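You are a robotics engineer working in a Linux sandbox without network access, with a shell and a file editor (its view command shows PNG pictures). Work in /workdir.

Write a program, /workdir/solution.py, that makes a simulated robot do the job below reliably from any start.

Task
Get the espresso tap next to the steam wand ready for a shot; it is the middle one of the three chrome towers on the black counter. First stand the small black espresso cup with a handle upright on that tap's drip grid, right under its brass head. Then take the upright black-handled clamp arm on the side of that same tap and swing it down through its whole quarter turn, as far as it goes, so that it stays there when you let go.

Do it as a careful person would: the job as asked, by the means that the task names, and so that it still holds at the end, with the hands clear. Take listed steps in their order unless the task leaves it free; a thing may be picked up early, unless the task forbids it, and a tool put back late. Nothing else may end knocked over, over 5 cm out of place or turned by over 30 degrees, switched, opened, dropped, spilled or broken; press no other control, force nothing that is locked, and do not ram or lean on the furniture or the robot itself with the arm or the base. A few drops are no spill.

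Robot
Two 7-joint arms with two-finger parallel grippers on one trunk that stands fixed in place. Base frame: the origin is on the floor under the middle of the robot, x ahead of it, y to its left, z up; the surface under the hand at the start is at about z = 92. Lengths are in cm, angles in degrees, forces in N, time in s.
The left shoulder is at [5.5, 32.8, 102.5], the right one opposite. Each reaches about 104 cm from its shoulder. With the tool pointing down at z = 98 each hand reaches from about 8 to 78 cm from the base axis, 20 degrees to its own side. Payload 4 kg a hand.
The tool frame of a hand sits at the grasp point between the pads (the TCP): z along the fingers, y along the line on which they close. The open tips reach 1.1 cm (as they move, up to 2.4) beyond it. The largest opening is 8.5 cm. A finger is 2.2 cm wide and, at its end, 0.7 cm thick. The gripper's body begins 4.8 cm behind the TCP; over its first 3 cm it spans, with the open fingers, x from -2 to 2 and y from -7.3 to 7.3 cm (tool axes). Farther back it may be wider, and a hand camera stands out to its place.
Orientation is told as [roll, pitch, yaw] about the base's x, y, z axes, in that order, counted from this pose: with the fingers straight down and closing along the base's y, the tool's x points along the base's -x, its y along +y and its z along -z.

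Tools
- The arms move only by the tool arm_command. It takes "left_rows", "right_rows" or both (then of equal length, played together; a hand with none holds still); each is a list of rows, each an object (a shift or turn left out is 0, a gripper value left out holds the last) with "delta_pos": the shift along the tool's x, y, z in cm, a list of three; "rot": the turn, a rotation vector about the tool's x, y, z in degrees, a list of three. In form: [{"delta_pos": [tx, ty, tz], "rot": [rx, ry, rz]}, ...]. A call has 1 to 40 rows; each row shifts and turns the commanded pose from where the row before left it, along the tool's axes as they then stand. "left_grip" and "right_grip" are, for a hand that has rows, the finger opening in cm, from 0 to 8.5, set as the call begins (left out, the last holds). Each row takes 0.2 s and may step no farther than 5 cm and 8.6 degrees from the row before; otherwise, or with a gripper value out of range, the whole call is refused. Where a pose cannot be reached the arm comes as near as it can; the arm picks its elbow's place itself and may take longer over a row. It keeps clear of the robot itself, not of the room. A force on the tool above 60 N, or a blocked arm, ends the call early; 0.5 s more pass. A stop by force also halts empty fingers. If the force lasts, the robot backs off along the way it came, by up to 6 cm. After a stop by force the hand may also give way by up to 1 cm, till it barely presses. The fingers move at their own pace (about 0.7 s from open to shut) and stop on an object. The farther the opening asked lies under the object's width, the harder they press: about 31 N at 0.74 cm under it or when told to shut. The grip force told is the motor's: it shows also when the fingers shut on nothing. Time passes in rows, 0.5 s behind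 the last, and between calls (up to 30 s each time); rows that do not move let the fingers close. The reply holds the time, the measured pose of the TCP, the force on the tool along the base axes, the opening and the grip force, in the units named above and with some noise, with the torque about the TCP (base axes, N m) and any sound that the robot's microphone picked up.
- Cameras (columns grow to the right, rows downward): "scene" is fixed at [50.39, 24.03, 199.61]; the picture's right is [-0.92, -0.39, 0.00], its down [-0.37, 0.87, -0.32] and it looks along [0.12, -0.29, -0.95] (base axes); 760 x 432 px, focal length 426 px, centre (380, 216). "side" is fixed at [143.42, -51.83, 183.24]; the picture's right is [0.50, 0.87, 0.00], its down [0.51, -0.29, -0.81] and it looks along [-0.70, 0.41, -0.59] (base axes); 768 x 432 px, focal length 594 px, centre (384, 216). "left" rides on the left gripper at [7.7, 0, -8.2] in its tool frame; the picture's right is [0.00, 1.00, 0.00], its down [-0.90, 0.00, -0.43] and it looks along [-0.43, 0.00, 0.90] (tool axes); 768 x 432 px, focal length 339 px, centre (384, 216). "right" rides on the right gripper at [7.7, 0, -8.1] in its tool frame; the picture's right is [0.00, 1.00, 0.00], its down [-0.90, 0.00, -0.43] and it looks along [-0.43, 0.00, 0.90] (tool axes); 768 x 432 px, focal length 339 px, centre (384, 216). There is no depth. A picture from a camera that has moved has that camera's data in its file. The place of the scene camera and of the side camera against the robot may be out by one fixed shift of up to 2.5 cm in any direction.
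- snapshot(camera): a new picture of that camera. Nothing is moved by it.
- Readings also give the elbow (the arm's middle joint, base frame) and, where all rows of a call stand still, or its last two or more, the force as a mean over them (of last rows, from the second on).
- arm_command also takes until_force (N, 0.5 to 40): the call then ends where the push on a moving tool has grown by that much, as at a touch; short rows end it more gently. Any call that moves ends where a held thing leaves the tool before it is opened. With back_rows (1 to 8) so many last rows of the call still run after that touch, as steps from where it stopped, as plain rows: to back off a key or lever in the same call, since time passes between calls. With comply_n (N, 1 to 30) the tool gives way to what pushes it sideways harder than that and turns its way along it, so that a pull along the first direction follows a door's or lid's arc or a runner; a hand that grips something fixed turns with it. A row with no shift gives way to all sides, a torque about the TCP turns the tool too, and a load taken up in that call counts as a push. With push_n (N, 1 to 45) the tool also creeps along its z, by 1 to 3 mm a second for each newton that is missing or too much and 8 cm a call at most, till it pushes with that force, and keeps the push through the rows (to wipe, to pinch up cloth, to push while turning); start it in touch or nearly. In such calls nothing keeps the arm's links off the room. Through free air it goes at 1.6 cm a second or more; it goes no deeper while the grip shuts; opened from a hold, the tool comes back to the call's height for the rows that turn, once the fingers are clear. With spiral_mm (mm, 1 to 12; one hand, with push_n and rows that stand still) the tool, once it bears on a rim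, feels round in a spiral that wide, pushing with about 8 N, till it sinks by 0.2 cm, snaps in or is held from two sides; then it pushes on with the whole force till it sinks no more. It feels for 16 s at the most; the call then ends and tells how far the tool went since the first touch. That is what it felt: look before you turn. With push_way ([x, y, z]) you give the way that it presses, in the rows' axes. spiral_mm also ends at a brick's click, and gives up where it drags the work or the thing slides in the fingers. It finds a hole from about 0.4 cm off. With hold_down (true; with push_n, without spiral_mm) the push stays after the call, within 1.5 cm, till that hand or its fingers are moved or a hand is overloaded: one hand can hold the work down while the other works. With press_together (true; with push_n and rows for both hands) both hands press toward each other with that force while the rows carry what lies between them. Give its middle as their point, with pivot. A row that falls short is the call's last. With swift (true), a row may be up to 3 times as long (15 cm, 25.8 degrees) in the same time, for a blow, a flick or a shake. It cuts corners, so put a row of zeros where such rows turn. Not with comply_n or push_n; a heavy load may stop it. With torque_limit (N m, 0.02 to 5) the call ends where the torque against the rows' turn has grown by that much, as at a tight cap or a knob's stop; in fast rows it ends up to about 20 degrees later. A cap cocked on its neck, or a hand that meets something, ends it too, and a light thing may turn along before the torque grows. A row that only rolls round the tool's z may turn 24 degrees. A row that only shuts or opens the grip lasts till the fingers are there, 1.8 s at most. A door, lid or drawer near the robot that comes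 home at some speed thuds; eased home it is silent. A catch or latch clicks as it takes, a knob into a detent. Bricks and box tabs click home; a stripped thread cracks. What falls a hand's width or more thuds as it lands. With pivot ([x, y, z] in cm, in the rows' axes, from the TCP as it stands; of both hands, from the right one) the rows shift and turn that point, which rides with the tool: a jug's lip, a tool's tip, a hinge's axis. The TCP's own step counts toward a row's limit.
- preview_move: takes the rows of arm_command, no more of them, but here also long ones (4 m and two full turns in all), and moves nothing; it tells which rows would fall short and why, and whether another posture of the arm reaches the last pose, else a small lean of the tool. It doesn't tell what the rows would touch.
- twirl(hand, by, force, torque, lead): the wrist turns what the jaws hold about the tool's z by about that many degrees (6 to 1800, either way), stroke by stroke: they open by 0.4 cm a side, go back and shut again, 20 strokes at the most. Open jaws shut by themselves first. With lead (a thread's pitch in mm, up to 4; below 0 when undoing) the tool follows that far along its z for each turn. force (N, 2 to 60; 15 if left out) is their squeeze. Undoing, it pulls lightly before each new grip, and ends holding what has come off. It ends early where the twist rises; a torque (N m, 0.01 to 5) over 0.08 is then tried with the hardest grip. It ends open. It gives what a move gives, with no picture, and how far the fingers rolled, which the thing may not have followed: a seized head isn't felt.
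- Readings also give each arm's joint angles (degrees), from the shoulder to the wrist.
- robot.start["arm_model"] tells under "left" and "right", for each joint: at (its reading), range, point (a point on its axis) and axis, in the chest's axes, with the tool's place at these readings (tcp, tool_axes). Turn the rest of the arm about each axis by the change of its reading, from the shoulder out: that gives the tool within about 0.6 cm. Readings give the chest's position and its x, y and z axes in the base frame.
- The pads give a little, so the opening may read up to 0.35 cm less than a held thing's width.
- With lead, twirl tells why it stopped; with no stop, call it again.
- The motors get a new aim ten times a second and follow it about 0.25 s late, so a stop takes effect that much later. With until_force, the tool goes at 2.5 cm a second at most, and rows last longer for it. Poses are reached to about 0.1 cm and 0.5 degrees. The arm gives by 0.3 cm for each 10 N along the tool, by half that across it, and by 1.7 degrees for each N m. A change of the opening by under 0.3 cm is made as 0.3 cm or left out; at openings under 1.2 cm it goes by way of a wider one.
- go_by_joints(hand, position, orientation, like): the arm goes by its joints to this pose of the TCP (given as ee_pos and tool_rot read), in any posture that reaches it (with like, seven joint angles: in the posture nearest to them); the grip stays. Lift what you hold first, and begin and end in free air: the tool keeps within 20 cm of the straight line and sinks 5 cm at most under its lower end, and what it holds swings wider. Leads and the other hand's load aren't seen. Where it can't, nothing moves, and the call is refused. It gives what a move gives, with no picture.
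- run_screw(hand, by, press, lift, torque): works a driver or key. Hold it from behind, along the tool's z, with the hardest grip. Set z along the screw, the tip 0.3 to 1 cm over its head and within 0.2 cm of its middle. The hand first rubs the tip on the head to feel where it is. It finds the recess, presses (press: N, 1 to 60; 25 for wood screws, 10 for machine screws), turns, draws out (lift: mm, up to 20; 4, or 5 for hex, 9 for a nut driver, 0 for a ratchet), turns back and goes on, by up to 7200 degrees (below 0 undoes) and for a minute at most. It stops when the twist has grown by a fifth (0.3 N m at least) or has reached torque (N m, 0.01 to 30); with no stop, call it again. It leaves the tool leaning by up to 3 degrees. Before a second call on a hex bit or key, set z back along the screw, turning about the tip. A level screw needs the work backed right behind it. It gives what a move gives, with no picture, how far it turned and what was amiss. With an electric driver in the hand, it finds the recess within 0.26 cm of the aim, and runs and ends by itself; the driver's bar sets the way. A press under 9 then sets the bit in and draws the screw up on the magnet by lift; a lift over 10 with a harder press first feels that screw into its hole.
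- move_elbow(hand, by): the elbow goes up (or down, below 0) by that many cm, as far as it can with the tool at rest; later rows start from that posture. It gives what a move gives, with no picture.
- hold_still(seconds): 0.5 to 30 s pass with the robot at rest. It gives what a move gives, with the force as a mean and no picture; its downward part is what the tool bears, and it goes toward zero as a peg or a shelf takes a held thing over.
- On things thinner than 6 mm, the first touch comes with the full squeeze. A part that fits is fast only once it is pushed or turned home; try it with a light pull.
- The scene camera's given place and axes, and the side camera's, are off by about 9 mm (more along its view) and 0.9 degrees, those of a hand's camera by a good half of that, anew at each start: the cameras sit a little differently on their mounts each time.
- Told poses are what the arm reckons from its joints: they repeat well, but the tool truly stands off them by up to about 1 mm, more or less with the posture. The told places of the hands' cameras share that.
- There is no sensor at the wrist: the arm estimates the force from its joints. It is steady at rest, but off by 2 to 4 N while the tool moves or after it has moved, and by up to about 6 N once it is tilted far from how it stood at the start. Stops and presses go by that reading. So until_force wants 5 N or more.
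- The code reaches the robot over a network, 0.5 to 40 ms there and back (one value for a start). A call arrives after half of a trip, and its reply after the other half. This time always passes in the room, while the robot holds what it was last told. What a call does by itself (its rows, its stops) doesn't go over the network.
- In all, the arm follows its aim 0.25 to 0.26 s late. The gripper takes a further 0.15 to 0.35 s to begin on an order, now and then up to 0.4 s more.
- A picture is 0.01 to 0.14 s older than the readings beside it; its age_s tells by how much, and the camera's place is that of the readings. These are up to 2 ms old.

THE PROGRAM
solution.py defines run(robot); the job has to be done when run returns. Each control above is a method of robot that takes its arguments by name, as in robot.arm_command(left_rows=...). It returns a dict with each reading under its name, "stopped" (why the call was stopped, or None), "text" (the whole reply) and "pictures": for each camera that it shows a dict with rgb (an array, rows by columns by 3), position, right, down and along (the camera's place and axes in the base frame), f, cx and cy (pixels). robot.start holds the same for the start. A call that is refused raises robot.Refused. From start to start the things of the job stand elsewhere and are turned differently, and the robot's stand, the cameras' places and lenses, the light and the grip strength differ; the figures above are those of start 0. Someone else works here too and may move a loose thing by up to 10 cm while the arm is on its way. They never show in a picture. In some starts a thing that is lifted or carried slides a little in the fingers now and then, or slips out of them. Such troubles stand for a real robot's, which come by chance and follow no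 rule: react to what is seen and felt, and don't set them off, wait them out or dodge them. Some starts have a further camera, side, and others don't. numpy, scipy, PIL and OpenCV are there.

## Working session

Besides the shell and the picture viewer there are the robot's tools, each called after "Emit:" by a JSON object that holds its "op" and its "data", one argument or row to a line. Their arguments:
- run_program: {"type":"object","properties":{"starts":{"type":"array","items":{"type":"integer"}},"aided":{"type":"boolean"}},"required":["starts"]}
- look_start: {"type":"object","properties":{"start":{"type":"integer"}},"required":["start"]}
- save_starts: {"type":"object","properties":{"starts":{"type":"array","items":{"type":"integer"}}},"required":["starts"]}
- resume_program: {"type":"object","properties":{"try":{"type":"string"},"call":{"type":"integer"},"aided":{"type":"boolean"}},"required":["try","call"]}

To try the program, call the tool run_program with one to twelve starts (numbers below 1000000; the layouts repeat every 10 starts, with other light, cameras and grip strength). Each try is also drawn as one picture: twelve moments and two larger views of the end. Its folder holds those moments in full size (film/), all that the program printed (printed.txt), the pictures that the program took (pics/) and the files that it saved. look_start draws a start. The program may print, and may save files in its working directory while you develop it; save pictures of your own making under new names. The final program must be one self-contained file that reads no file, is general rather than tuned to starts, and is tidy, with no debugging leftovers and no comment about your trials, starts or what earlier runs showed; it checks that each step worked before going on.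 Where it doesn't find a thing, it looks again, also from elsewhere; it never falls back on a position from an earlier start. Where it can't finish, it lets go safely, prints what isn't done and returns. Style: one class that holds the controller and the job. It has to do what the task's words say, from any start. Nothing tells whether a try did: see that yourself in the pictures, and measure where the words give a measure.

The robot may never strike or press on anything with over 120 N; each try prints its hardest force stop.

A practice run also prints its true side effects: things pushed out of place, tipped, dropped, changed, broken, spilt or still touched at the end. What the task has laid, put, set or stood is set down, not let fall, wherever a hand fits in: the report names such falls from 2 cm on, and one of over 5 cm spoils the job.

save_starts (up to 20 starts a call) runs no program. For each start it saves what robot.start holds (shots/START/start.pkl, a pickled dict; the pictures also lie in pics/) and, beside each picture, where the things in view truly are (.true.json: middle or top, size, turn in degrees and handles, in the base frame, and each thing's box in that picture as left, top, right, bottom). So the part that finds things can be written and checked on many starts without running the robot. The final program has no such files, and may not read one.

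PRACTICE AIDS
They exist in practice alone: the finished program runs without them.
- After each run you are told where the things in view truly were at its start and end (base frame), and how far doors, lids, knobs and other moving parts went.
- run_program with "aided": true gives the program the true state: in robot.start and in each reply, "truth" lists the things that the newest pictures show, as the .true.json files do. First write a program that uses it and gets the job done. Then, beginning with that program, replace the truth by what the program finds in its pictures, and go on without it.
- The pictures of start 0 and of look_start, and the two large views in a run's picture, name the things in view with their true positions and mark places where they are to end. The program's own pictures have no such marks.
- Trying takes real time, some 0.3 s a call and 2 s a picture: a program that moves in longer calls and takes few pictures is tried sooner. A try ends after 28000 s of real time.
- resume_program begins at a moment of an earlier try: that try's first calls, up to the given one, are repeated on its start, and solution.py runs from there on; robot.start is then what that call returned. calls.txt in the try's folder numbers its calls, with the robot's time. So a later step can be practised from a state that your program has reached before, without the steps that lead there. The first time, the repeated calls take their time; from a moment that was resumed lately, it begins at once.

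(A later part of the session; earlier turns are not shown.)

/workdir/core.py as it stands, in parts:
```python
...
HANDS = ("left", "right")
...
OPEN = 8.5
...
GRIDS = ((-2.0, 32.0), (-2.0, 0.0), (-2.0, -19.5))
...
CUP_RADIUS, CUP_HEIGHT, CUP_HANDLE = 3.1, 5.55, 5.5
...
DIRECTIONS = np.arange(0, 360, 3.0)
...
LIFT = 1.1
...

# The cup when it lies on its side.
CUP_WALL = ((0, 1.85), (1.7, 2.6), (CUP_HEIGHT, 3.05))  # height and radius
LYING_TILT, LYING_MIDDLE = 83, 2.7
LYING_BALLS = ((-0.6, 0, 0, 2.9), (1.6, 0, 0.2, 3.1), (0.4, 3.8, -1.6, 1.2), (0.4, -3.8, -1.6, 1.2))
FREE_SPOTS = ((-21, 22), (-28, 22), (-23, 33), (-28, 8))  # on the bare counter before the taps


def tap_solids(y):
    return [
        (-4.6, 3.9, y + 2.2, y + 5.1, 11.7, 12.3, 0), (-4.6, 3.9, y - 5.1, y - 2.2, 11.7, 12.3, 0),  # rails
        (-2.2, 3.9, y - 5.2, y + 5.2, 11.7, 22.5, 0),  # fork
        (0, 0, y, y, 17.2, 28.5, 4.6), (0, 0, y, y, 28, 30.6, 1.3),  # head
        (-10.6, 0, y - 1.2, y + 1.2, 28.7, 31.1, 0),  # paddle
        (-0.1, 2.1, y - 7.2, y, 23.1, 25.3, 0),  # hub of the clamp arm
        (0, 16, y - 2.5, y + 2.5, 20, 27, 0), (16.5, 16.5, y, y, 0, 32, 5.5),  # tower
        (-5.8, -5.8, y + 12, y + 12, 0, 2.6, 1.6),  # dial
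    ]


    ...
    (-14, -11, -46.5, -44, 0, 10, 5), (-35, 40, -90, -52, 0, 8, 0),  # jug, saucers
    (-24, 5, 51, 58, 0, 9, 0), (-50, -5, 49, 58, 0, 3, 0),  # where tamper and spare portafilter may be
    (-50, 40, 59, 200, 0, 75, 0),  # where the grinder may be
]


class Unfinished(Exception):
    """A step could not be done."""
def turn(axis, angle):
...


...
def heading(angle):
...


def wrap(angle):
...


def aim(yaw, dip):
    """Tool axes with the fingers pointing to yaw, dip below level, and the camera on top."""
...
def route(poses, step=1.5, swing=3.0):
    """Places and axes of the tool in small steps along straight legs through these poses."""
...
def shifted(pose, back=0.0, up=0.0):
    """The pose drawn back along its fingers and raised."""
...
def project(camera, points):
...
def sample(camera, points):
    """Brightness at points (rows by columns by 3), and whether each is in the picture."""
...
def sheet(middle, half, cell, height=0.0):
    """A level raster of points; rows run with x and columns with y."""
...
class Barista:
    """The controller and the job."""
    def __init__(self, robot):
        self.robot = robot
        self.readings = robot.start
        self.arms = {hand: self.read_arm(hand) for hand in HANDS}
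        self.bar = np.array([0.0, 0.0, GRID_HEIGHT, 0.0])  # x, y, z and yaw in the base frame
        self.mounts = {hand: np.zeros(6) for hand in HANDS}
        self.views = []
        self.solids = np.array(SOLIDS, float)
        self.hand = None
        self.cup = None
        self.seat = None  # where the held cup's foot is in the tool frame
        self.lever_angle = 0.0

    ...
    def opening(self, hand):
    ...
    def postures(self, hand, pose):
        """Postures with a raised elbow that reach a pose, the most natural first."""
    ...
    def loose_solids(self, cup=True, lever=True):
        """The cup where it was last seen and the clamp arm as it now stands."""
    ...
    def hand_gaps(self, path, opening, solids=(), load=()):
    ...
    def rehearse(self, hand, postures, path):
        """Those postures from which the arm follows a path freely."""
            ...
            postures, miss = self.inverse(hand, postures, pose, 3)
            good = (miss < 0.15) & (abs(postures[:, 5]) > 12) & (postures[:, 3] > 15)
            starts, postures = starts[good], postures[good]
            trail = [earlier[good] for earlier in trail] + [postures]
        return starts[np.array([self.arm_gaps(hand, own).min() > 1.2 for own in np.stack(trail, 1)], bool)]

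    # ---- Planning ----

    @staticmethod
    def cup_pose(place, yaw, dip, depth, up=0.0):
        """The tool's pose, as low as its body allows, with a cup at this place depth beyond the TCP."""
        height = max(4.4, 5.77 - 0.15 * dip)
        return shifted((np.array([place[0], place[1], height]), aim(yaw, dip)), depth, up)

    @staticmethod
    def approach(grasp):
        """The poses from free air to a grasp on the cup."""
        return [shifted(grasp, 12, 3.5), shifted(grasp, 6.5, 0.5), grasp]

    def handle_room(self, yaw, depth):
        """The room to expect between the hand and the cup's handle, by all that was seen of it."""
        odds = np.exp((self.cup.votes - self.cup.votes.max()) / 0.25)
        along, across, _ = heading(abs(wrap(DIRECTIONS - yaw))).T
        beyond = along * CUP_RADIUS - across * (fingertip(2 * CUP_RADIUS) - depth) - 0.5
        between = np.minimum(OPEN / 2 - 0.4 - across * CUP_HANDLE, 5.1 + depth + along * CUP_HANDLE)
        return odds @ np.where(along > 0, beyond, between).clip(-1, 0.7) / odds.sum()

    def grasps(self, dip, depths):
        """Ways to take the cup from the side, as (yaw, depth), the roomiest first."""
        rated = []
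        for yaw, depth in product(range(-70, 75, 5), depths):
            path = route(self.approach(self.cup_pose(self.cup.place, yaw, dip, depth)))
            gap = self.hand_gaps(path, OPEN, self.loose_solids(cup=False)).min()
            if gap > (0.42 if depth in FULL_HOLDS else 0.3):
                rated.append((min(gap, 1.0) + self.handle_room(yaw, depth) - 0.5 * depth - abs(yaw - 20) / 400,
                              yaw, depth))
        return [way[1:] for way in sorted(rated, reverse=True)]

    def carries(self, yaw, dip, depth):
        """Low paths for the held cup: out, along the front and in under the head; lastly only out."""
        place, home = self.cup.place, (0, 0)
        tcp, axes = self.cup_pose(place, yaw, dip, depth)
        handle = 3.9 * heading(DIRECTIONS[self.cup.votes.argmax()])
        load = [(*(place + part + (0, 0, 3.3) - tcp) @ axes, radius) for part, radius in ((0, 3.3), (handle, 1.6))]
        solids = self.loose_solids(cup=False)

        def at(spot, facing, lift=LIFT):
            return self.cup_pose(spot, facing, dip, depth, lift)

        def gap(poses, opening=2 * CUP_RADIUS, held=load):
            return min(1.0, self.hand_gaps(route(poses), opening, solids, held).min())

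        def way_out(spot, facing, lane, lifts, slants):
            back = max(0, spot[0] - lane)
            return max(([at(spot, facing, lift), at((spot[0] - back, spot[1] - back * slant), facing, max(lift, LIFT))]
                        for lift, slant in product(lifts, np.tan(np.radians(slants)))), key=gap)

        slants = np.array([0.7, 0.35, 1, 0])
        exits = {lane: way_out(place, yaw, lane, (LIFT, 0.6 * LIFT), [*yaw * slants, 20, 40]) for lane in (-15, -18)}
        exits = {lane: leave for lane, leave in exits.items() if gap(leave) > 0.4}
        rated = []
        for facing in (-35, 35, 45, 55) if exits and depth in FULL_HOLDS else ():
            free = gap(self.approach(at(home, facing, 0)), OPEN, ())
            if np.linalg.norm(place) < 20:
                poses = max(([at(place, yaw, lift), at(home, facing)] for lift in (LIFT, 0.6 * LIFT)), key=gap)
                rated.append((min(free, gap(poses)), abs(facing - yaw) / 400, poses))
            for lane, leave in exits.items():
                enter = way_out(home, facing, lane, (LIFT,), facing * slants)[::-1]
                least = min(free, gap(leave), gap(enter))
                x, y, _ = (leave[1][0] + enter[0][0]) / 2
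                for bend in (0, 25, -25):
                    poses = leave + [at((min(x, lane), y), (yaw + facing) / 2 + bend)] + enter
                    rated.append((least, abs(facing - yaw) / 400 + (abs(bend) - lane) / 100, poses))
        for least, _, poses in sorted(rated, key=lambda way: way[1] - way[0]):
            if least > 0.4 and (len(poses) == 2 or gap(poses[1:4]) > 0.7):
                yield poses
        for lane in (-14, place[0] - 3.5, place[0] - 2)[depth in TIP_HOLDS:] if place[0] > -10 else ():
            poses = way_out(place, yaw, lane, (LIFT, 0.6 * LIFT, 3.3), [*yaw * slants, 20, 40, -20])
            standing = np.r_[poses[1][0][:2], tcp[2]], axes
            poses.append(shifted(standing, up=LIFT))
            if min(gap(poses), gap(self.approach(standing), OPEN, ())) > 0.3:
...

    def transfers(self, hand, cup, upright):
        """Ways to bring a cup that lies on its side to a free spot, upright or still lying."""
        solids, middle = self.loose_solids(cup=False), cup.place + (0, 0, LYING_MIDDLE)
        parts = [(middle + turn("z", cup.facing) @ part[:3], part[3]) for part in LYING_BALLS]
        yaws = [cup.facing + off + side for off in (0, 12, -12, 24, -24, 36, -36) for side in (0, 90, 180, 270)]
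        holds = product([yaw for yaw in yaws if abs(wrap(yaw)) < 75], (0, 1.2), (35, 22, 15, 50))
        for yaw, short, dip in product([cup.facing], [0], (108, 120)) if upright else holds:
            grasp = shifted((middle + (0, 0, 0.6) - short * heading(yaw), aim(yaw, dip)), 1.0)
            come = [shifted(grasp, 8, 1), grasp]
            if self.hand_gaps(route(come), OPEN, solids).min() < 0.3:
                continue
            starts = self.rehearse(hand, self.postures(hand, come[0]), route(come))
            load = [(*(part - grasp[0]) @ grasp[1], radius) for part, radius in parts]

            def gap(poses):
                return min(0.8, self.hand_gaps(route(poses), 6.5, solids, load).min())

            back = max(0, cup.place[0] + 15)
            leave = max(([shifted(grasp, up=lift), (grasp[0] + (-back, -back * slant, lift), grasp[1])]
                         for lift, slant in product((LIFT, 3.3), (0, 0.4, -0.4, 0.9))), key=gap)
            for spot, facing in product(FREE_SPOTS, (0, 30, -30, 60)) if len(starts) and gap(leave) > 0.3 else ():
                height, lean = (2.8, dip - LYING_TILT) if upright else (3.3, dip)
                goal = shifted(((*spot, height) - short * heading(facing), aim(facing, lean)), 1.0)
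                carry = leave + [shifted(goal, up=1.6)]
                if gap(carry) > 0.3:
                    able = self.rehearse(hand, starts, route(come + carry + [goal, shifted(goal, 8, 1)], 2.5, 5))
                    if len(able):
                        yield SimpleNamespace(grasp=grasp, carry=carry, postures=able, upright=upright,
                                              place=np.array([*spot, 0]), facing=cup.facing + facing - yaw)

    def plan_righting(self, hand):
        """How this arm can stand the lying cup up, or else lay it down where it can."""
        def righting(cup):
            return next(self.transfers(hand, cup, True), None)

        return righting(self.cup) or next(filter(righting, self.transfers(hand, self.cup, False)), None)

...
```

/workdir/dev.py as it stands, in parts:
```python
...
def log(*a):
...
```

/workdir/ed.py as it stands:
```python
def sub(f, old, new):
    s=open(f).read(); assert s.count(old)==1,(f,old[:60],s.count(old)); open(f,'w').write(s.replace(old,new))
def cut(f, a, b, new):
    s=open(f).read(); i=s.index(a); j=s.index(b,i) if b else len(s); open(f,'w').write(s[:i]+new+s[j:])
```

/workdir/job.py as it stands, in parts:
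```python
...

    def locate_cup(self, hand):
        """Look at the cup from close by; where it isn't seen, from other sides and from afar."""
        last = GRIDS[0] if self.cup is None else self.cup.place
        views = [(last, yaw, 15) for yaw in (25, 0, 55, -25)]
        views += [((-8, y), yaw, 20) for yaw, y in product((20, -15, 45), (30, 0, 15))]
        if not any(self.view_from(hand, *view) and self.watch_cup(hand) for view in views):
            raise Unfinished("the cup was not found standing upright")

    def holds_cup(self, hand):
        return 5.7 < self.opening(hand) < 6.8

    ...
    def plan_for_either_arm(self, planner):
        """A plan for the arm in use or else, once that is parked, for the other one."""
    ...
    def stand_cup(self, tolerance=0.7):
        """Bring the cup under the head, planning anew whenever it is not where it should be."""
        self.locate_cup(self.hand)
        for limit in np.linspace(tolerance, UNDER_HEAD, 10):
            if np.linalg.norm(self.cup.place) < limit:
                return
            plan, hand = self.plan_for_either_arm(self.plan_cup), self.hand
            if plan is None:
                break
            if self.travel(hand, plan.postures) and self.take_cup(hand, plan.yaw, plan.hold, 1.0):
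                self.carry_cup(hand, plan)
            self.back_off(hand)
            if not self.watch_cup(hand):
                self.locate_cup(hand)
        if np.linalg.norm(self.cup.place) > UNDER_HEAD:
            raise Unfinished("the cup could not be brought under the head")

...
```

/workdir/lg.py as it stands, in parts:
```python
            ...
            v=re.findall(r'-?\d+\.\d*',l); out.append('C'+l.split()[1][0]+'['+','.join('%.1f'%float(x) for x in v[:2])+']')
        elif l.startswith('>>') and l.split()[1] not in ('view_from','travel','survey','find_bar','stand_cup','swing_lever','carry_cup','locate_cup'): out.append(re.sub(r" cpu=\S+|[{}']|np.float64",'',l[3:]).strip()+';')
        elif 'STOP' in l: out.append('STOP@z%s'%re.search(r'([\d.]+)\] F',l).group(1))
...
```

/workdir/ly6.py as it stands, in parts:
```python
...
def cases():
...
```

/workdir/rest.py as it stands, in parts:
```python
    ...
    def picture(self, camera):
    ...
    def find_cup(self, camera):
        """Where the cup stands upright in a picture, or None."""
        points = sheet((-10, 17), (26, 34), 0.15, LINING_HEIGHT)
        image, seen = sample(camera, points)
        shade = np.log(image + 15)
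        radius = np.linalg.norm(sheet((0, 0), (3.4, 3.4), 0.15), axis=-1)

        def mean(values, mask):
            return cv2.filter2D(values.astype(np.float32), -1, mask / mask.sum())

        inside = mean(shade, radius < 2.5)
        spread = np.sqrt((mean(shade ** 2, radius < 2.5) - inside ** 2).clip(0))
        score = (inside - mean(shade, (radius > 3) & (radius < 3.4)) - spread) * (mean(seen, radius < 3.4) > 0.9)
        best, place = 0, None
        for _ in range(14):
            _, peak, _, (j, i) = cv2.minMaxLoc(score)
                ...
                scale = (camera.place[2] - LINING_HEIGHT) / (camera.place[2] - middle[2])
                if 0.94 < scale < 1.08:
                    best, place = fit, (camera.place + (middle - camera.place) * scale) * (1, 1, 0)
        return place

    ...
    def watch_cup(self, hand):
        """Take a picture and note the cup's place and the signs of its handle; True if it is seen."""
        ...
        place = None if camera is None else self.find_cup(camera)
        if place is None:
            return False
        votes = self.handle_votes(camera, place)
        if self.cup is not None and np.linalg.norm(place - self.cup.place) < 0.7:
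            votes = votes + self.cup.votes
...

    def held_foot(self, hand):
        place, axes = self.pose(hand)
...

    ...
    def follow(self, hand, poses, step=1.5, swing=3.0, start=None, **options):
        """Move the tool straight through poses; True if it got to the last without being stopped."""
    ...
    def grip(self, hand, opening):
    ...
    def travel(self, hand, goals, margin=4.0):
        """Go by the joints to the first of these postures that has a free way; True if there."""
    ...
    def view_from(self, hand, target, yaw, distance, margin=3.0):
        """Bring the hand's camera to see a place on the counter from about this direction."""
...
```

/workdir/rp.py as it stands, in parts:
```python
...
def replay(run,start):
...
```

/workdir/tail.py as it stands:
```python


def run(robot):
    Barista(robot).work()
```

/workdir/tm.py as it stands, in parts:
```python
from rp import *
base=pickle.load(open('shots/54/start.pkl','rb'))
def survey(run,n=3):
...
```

```bash
cd /workdir; export OMP_NUM_THREADS=1 OPENBLAS_NUM_THREADS=1; python3 - <<'E'
from ed import *
cut('core.py','# The cup when it lies on its side.','\n\ndef tap_solids','''# The cup when it lies on its side.
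CUP_WALL = np.array([(0, 1.8), (1.75, 2.67), (CUP_HEIGHT, CUP_RADIUS)])  # height and radius
LYING_TILT, LYING_MIDDLE = 82, 2.75
LYING_BALLS = ((-0.6, 0, 0, 2.9), (1.6, 0, 0.2, 3.1), (0.4, 3.8, -1.6, 1.2), (0.4, -3.8, -1.6, 1.2))
FREE_SPOTS = ((-17, 19), (-22, 22), (-28, 22), (-23, 33), (-28, 8))  # on the bare counter before the taps
''')
sub('core.py','''    (-24, 5, 51, 58, 0, 9, 0), (-50, -5, 49, 58, 0, 3, 0),  # where tamper and spare portafilter may be
    (-50, 40, 59, 200, 0, 75, 0),  # where the grinder may be
''','''    (-50, 40, 59, 200, 0, 75, 0),  # where the grinder may be
    (-50, 10, 49, 58, 0, 3, 0), (-24, 20, 51, 58, 0, 9, 0),  # where spare portafilter and tamper may be
''')
cut('core.py','    def transfers(self','    def plan_righting','''    def transfers(self, hand, cup, upright):
        """Ways to bring a cup that lies on its side to a free spot, upright or still lying."""
        solids, middle = self.loose_solids(cup=False), cup.place + (0, 0, LYING_MIDDLE)
        parts = [(middle + turn("z", cup.facing) @ part[:3], part[3]) for part in LYING_BALLS]
        holds = [(cup.facing, 0, dip) for dip in (108, 120)] if upright else [
            (yaw, short, dip) for short, off, dip in sorted(
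                product((0, 1.2, 2), range(-40, 41, 8), (35, 28, 22, 15, 50, 10)), key=lambda h: 14 * h[0] + abs(h[1]))
            for yaw in wrap(cup.facing + off + np.arange(0, 360, 90)) if abs(yaw) < 70]
        for yaw, short, dip in holds:
            height = max(3.3, 5.6 - 0.15 * dip)
            grasp = shifted((cup.place + (0, 0, height) - short * heading(yaw), aim(yaw, dip)), 1)
            come = [shifted(grasp, 8, 1), grasp]
            if self.hand_gaps(route(come), OPEN, solids).min() < 0.3:
                continue
            starts = self.rehearse(hand, self.postures(hand, come[0]), route(come))
            load = [(*(part - grasp[0]) @ grasp[1], radius) for part, radius in parts]

            def gap(poses):
                return min(0.8, self.hand_gaps(route(poses), 6.5, solids, load).min())

            back = max(0, cup.place[0] + 15)
            leave = max(([shifted(grasp, up=lift), (grasp[0] + (-back, -back * slant, lift), grasp[1])]
                         for lift, slant in product((LIFT, 3.3), (0, 0.4, -0.4, 0.9))), key=gap)
            for spot, facing in product(FREE_SPOTS, (0, 30, -30, 60)) if len(starts) and gap(leave) > 0.3 else ():
                level, lean = (CUP_HEIGHT / 2, dip - LYING_TILT) if upright else (height, dip)
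                goal = shifted(((*spot, level) - short * heading(facing), aim(facing, lean)), 1)
                carry = leave + [shifted(goal, up=1.6)]
                if gap(carry) > 0.3:
                    able = self.rehearse(hand, starts, route(come + carry + [goal, shifted(goal, 8, 1)], 2.5, 5))
                    if len(able):
                        yield SimpleNamespace(grasp=grasp, carry=carry, postures=able, upright=upright,
                                              place=np.array([*spot, 0]), facing=cup.facing + facing - yaw)

''')
sub('rest.py','''                if 0.94 < scale < 1.08:
                    best, place = fit, (camera.place + (middle - camera.place) * scale) * (1, 1, 0)
''','''                foot = (camera.place + (middle - camera.place) * scale) * (1, 1, 0)
                if 0.94 < scale < 1.08 and self.gap(foot[None, None] + (0, 0, 1), 0.5)[0] > 0:
                    best, place = fit, foot
''')
sub('rest.py','''        if place is None:
            return False
        votes''','''        if place is None:
            self.misses += [camera] if camera else []
            return False
        votes''')
sub('core.py','''        self.cup = None
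''','''        self.cup = None
        self.misses = []  # cameras of the latest pictures that show no upright cup
''')
sub('rest.py','''    def held_foot(self''','''    @staticmethod
    def sharp_edges(camera, place):
        """A picture's lone sharp edges, each as the cosine and sine of twice its direction."""
        scale = camera.f / np.linalg.norm(camera.place - place)
        down, right = np.gradient(cv2.GaussianBlur(np.log(camera.grey + 20), (0, 0), 1))
        edges = np.dstack([down ** 2 - right ** 2, -2 * down * right]) / (down ** 2 + right ** 2 + 1.5e-4)[..., None]
        return cv2.GaussianBlur(edges, (0, 0), 0.08 * scale) - cv2.GaussianBlur(edges, (0, 0), 0.5 * scale)

    @staticmethod
    def outline_fit(camera, edges, poses):
        """For lying cups at poses (x, y, facing), how well edges run along the outline and the near end."""
        axes = turn("z", poses[:, 2:]) @ turn("y", LYING_TILT)
        feet = poses * (1, 1, 0) + (0, 0, LYING_MIDDLE) - CUP_HEIGHT / 2 * axes[..., 2]

        def pixels(points):
            return (project(camera, feet[:, None] + points @ axes.swapaxes(1, 2)) - 0.5).astype(np.float32)

        ring = heading(np.linspace(0, 360, 17))
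        wall = pixels(np.vstack([radius * ring + (0, 0, height) for height, radius in CUP_WALL]))
        outline = np.take_along_axis(wall, (ring[:, :2] @ wall.swapaxes(1, 2)).argmax(2)[..., None], 1)
        x, y, z = ((camera.place - feet)[:, None] @ axes).T.swapaxes(1, 2)
        height, radius = CUP_WALL[np.where(z > CUP_HEIGHT / 2, -1, 0)].T.swapaxes(1, 2)[..., None]
        end = pixels(radius * heading(np.degrees(np.arctan2(y, x)) + np.linspace(-75, 75, 7)) + height * (0, 0, 1))
        fit = 0
        for line, weight in ((outline, 0.75), (end, 0.25)):
            steps = np.diff(line, axis=1)
            found = sum(cv2.remap(edges, (line[:, :-1] + share * steps).clip(-9, 9999), None, cv2.INTER_LINEAR)
                        for share in (0.17, 0.5, 0.83)) / 3
            steps, found = steps @ (1, 1j) + 1e-6, found @ (1, -1j)
            fit = fit + weight * (found * steps ** 2 / abs(steps)).real.sum(1) / abs(steps).sum(1)
        return fit

    def find_lying(self, near, reach):
        """The pose near a place at which a cup on its side fits the latest pictures best, and that fit."""
        views = [(camera, self.sharp_edges(camera, near)) for camera in self.misses]

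        def fit(poses):
            return np.mean([self.outline_fit(*view, poses) for view in views], 0)

        def refine(pose):
            for step in (0.2, 0.2, 0.1, 0.1, 0.05):
                nearby = pose + np.array(list(product((0, -step, step), repeat=3))) * (1, 1, 25)
                pose = nearby[fit(nearby).argmax()]
            return pose

        places = sheet(near[:2], (reach, reach), 0.4).reshape(-1, 3)
        places = places[self.gap(places[:, None] + (0, 0, LYING_MIDDLE), 1.0) > 0]
        poses = np.array([places + (0, 0, facing) for facing in range(0, 360, 15)])
        poses = np.array([refine(facing_alike[fit(facing_alike).argmax()]) for facing_alike in poses])
        best = poses[fit(poses).argmax()]
        return SimpleNamespace(place=best * (1, 1, 0), facing=best[2], votes=0 * DIRECTIONS, fit=fit(best[None])[0])

    def find_tamper(self):
        """Narrow the tamper's solid down to where several views show its brown handle."""
        points, count = sheet((-2, 55), (24, 4), 0.5), 0
        for view in self.views:
            camera = self.camera(view.picture, self.mounts[view.hand])
            red, _, blue = np.moveaxis(view.picture["rgb"] / view.picture["rgb"].mean((0, 1)), -1, 0)
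            camera.grey = cv2.GaussianBlur((red - blue) / (red + blue + 0.2), (0, 0), 1).astype(np.float32)
            count = count + np.all([sample(camera, points + (0, 0, z))[0] > 0.3 for z in (3.5, 6.0)], 0)
        if count.max() > 2:
            (x0, y0, _), (x1, y1, _) = (bound(points[count == count.max()], 0) for bound in (np.min, np.max))
            self.solids[-1] = x0, x1, y0, y1, 0, 9, 2.9

    def held_foot(self''')
cut('job.py','    def locate_cup','    def holds_cup','''    def locate_cup(self):
        """Look at the cup from close by; where it isn't seen, from elsewhere; if it lies, stand it up."""
        for tries_left in (3, 2, 1, 0):
            last = np.array([*GRIDS[0], 0]) if self.cup is None else self.cup.place
            views = [(last, yaw, 15) for yaw in (25, 0, 55, -25)]
            views += [((-8, y), yaw, 20) for yaw, y in product((20, -15, 45), (30, 0, 15))]
            self.misses = []
            if any(self.view_from(self.hand, *view) and self.watch_cup(self.hand) for view in views):
                return
            if tries_left and self.misses:
                self.right_cup(last)
        raise Unfinished("the cup was not found standing upright")

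    def move_lying(self, hand, plan):
        """Take the lying cup, carry it as planned and set it down; True if it was held all the way."""
        held = self.follow(hand, [plan.grasp], 0.5, until_force=10)
        self.grip(hand, 3.5 if held else OPEN)
        for pose in plan.carry:
            held = held and self.opening(hand) > 4 and self.follow(hand, [pose], 0.5, until_force=10)
        if self.opening(hand) > 4 and self.readings[f"{hand}_finger_force"] > 5:
            self.follow(hand, [shifted(self.pose(hand), up=-4)], 0.12, until_force=5)
        self.grip(hand, OPEN)
        self.cup.place = self.pose(hand)[0] * (1, 1, 0)
        self.follow(hand, [shifted(self.pose(hand), 8, 1)], 1.0)
        return held

    def right_cup(self, last):
        """Look for the cup lying on its side and stand it up, if need be after fetching it to the front."""
        self.find_tamper()
        del self.misses[4:]
        self.cup = self.find_lying(last, 14)
        for _ in range(6):
            expected, plan, hand = self.cup, self.plan_for_either_arm(self.plan_righting), self.hand
            if plan is None:
                raise Unfinished("the cup seems to lie on its side where it can't be taken")
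            if not self.travel(hand, plan.postures) or self.watch_cup(hand):
                return
            self.cup = self.find_lying(expected.place, 3)
            if self.cup.fit < 0.15:
                return
            if np.linalg.norm(self.cup.place - expected.place) < 0.6 and abs(wrap(self.cup.facing - expected.facing)) < 12:
                self.misses = []
                if not self.move_lying(hand, plan) or plan.upright or self.watch_cup(hand):
                    return
                self.cup.place, self.cup.facing = plan.place, plan.facing

''')
sub('job.py','''        self.locate_cup(self.hand)
''','''        self.locate_cup()
''')
sub('job.py','''                self.locate_cup(hand)
''','''                self.locate_cup()
''')
E
sh mk.sh; cat > ly10.py <<'E'
from rp import *
import time
from ly6 import cases
C=cases(); b=Barista(SimpleNamespace(start=pickle.load(open('shots/54/start.pkl','rb'))))
for s in C:
    b.misses=[C[s][0][0][1]]+C[s][1]; t=time.time(); r=b.find_lying(np.array([-1,35,0.]),14); print(s,r.place,r.facing,round(r.fit,2),'%.1f'%(time.time()-t))
for run,s in (('runs/018_start54',54),('runs/017_start42',42)):
    b,out=replay(run,s); print([b.find_cup(c) is not None for _,c in out]); b.find_tamper(); print(b.solids[-1])
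    b.misses=[c for _,c in out[7:11]] if s==54 else [c for _,c in out[6:10]]; b.cup=b.find_lying(np.array([-2,35,0.]),14); print(b.cup.place,b.cup.facing,b.cup.fit)
    t=time.time()
    for h in HANDS:
        p=b.plan_righting(h); print(h,p and (p.grasp[0],p.grasp[1][:,2],p.upright,p.place,p.facing,[c[0] for c in p.carry]),time.time()-t)
E
python3 ly10.py| sed 's/np.float64//g;s/array//g'
```

```text
5 [ 7.  39.6  0. ] 48.75 0.28 1.5
7 [-1.4 37.   0. ] 60.0 0.31 1.5
9 [-0.25 42.55  0.  ] 92.5 0.28 1.5
42 [-1.65 46.65  0.  ] 106.25 0.31 1.5
54 [ 4.55 39.4   0.  ] 253.75 0.32 1.8
0 [ 2.7  46.35  0.  ] 332.5 0.22 1.1
2 [ 6.95 26.95  0.  ] 82.5 0.19 1.5
3 [-0.4  42.25  0.  ] 321.25 0.27 1.0
4 [10.7 37.4  0. ] 118.75 0.17 1.5
[True, True, False, True, True, False, False, False, False, False, False]
[ 0.   3.  52.  55.   0.   9.   2.9]
[ 4.65 39.4   0.  ] 252.5 0.3071999524110908
left (([ 2.66, 40.03,  3.77]), ([ 0.84, -0.27, -0.47]), False, ([-22,  22,   0]), (270.0), [([ 2.66, 40.03,  4.87]), ([-16.99,  32.17,   4.87]), ([-24.08,  22.  ,   5.37])]) 0.48278045654296875
right (([ 1.7 , 39.06,  3.61]), ([ 0.96,  0.11, -0.26]), False, ([-17,  19,   0]), (246.0), [([ 1.7 , 39.06,  4.71]), ([-17.95,  31.2 ,   4.71]), ([-19.97,  19.  ,   5.21])]) 0.977428674697876
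[True, True, False, True, True, False, False, False, False, False, False, False, False, False, False, False, False, False]
[12.5 14.  58.  59.   0.   9.   2.9]
[-1.65 46.65  0.  ] 106.25 0.31403281365215735
left None 0.408872127532959
right None 0.8215067386627197
```

```bash
cd /workdir; ls; wc -l core.py rest.py job.py tail.py dev.py bak/v2/solution.py; cat mk.sh
```

```text
bak
cal.py
calpics.pkl
cf.py
cf2.py
core.py
core_old.py
corefull.py
cov.py
dev.py
ed.py
exp1.py
exp2.py
fl.py
hg.py
hv.py
job.py
lg.py
lib.py
lv.py
lv2.py
lv3.py
lv4.py
ly.py
ly10.py
ly2.py
ly3.py
ly4.py
ly5.py
ly6.py
ly7.py
ly8.py
ly9.py
mk.sh
mont.py
pics
pl1.py
pl2.py
pl3.py
rest.py
rest_old.py
rg.py
rg2.py
rp.py
runs
shots
sim.py
solution.py
start0
t1.py
t10.py
t2.py
t3.py
t4.py
t5.py
t6.py
t7.py
t8.py
t9.py
tail.py
tipdata.py
tipdev.py
tm.py
tm2.py
v
wire.py
zoom.py
   475 core.py
   400 rest.py
   244 job.py
     4 tail.py
    48 dev.py
   972 bak/v2/solution.py
  2143 total
cd /workdir; cat core.py rest.py job.py > corefull.py
if [ "$1" = final ]; then cat corefull.py tail.py > solution.py; else cat corefull.py dev.py > solution.py; fi
python3 -c "import solution"
```

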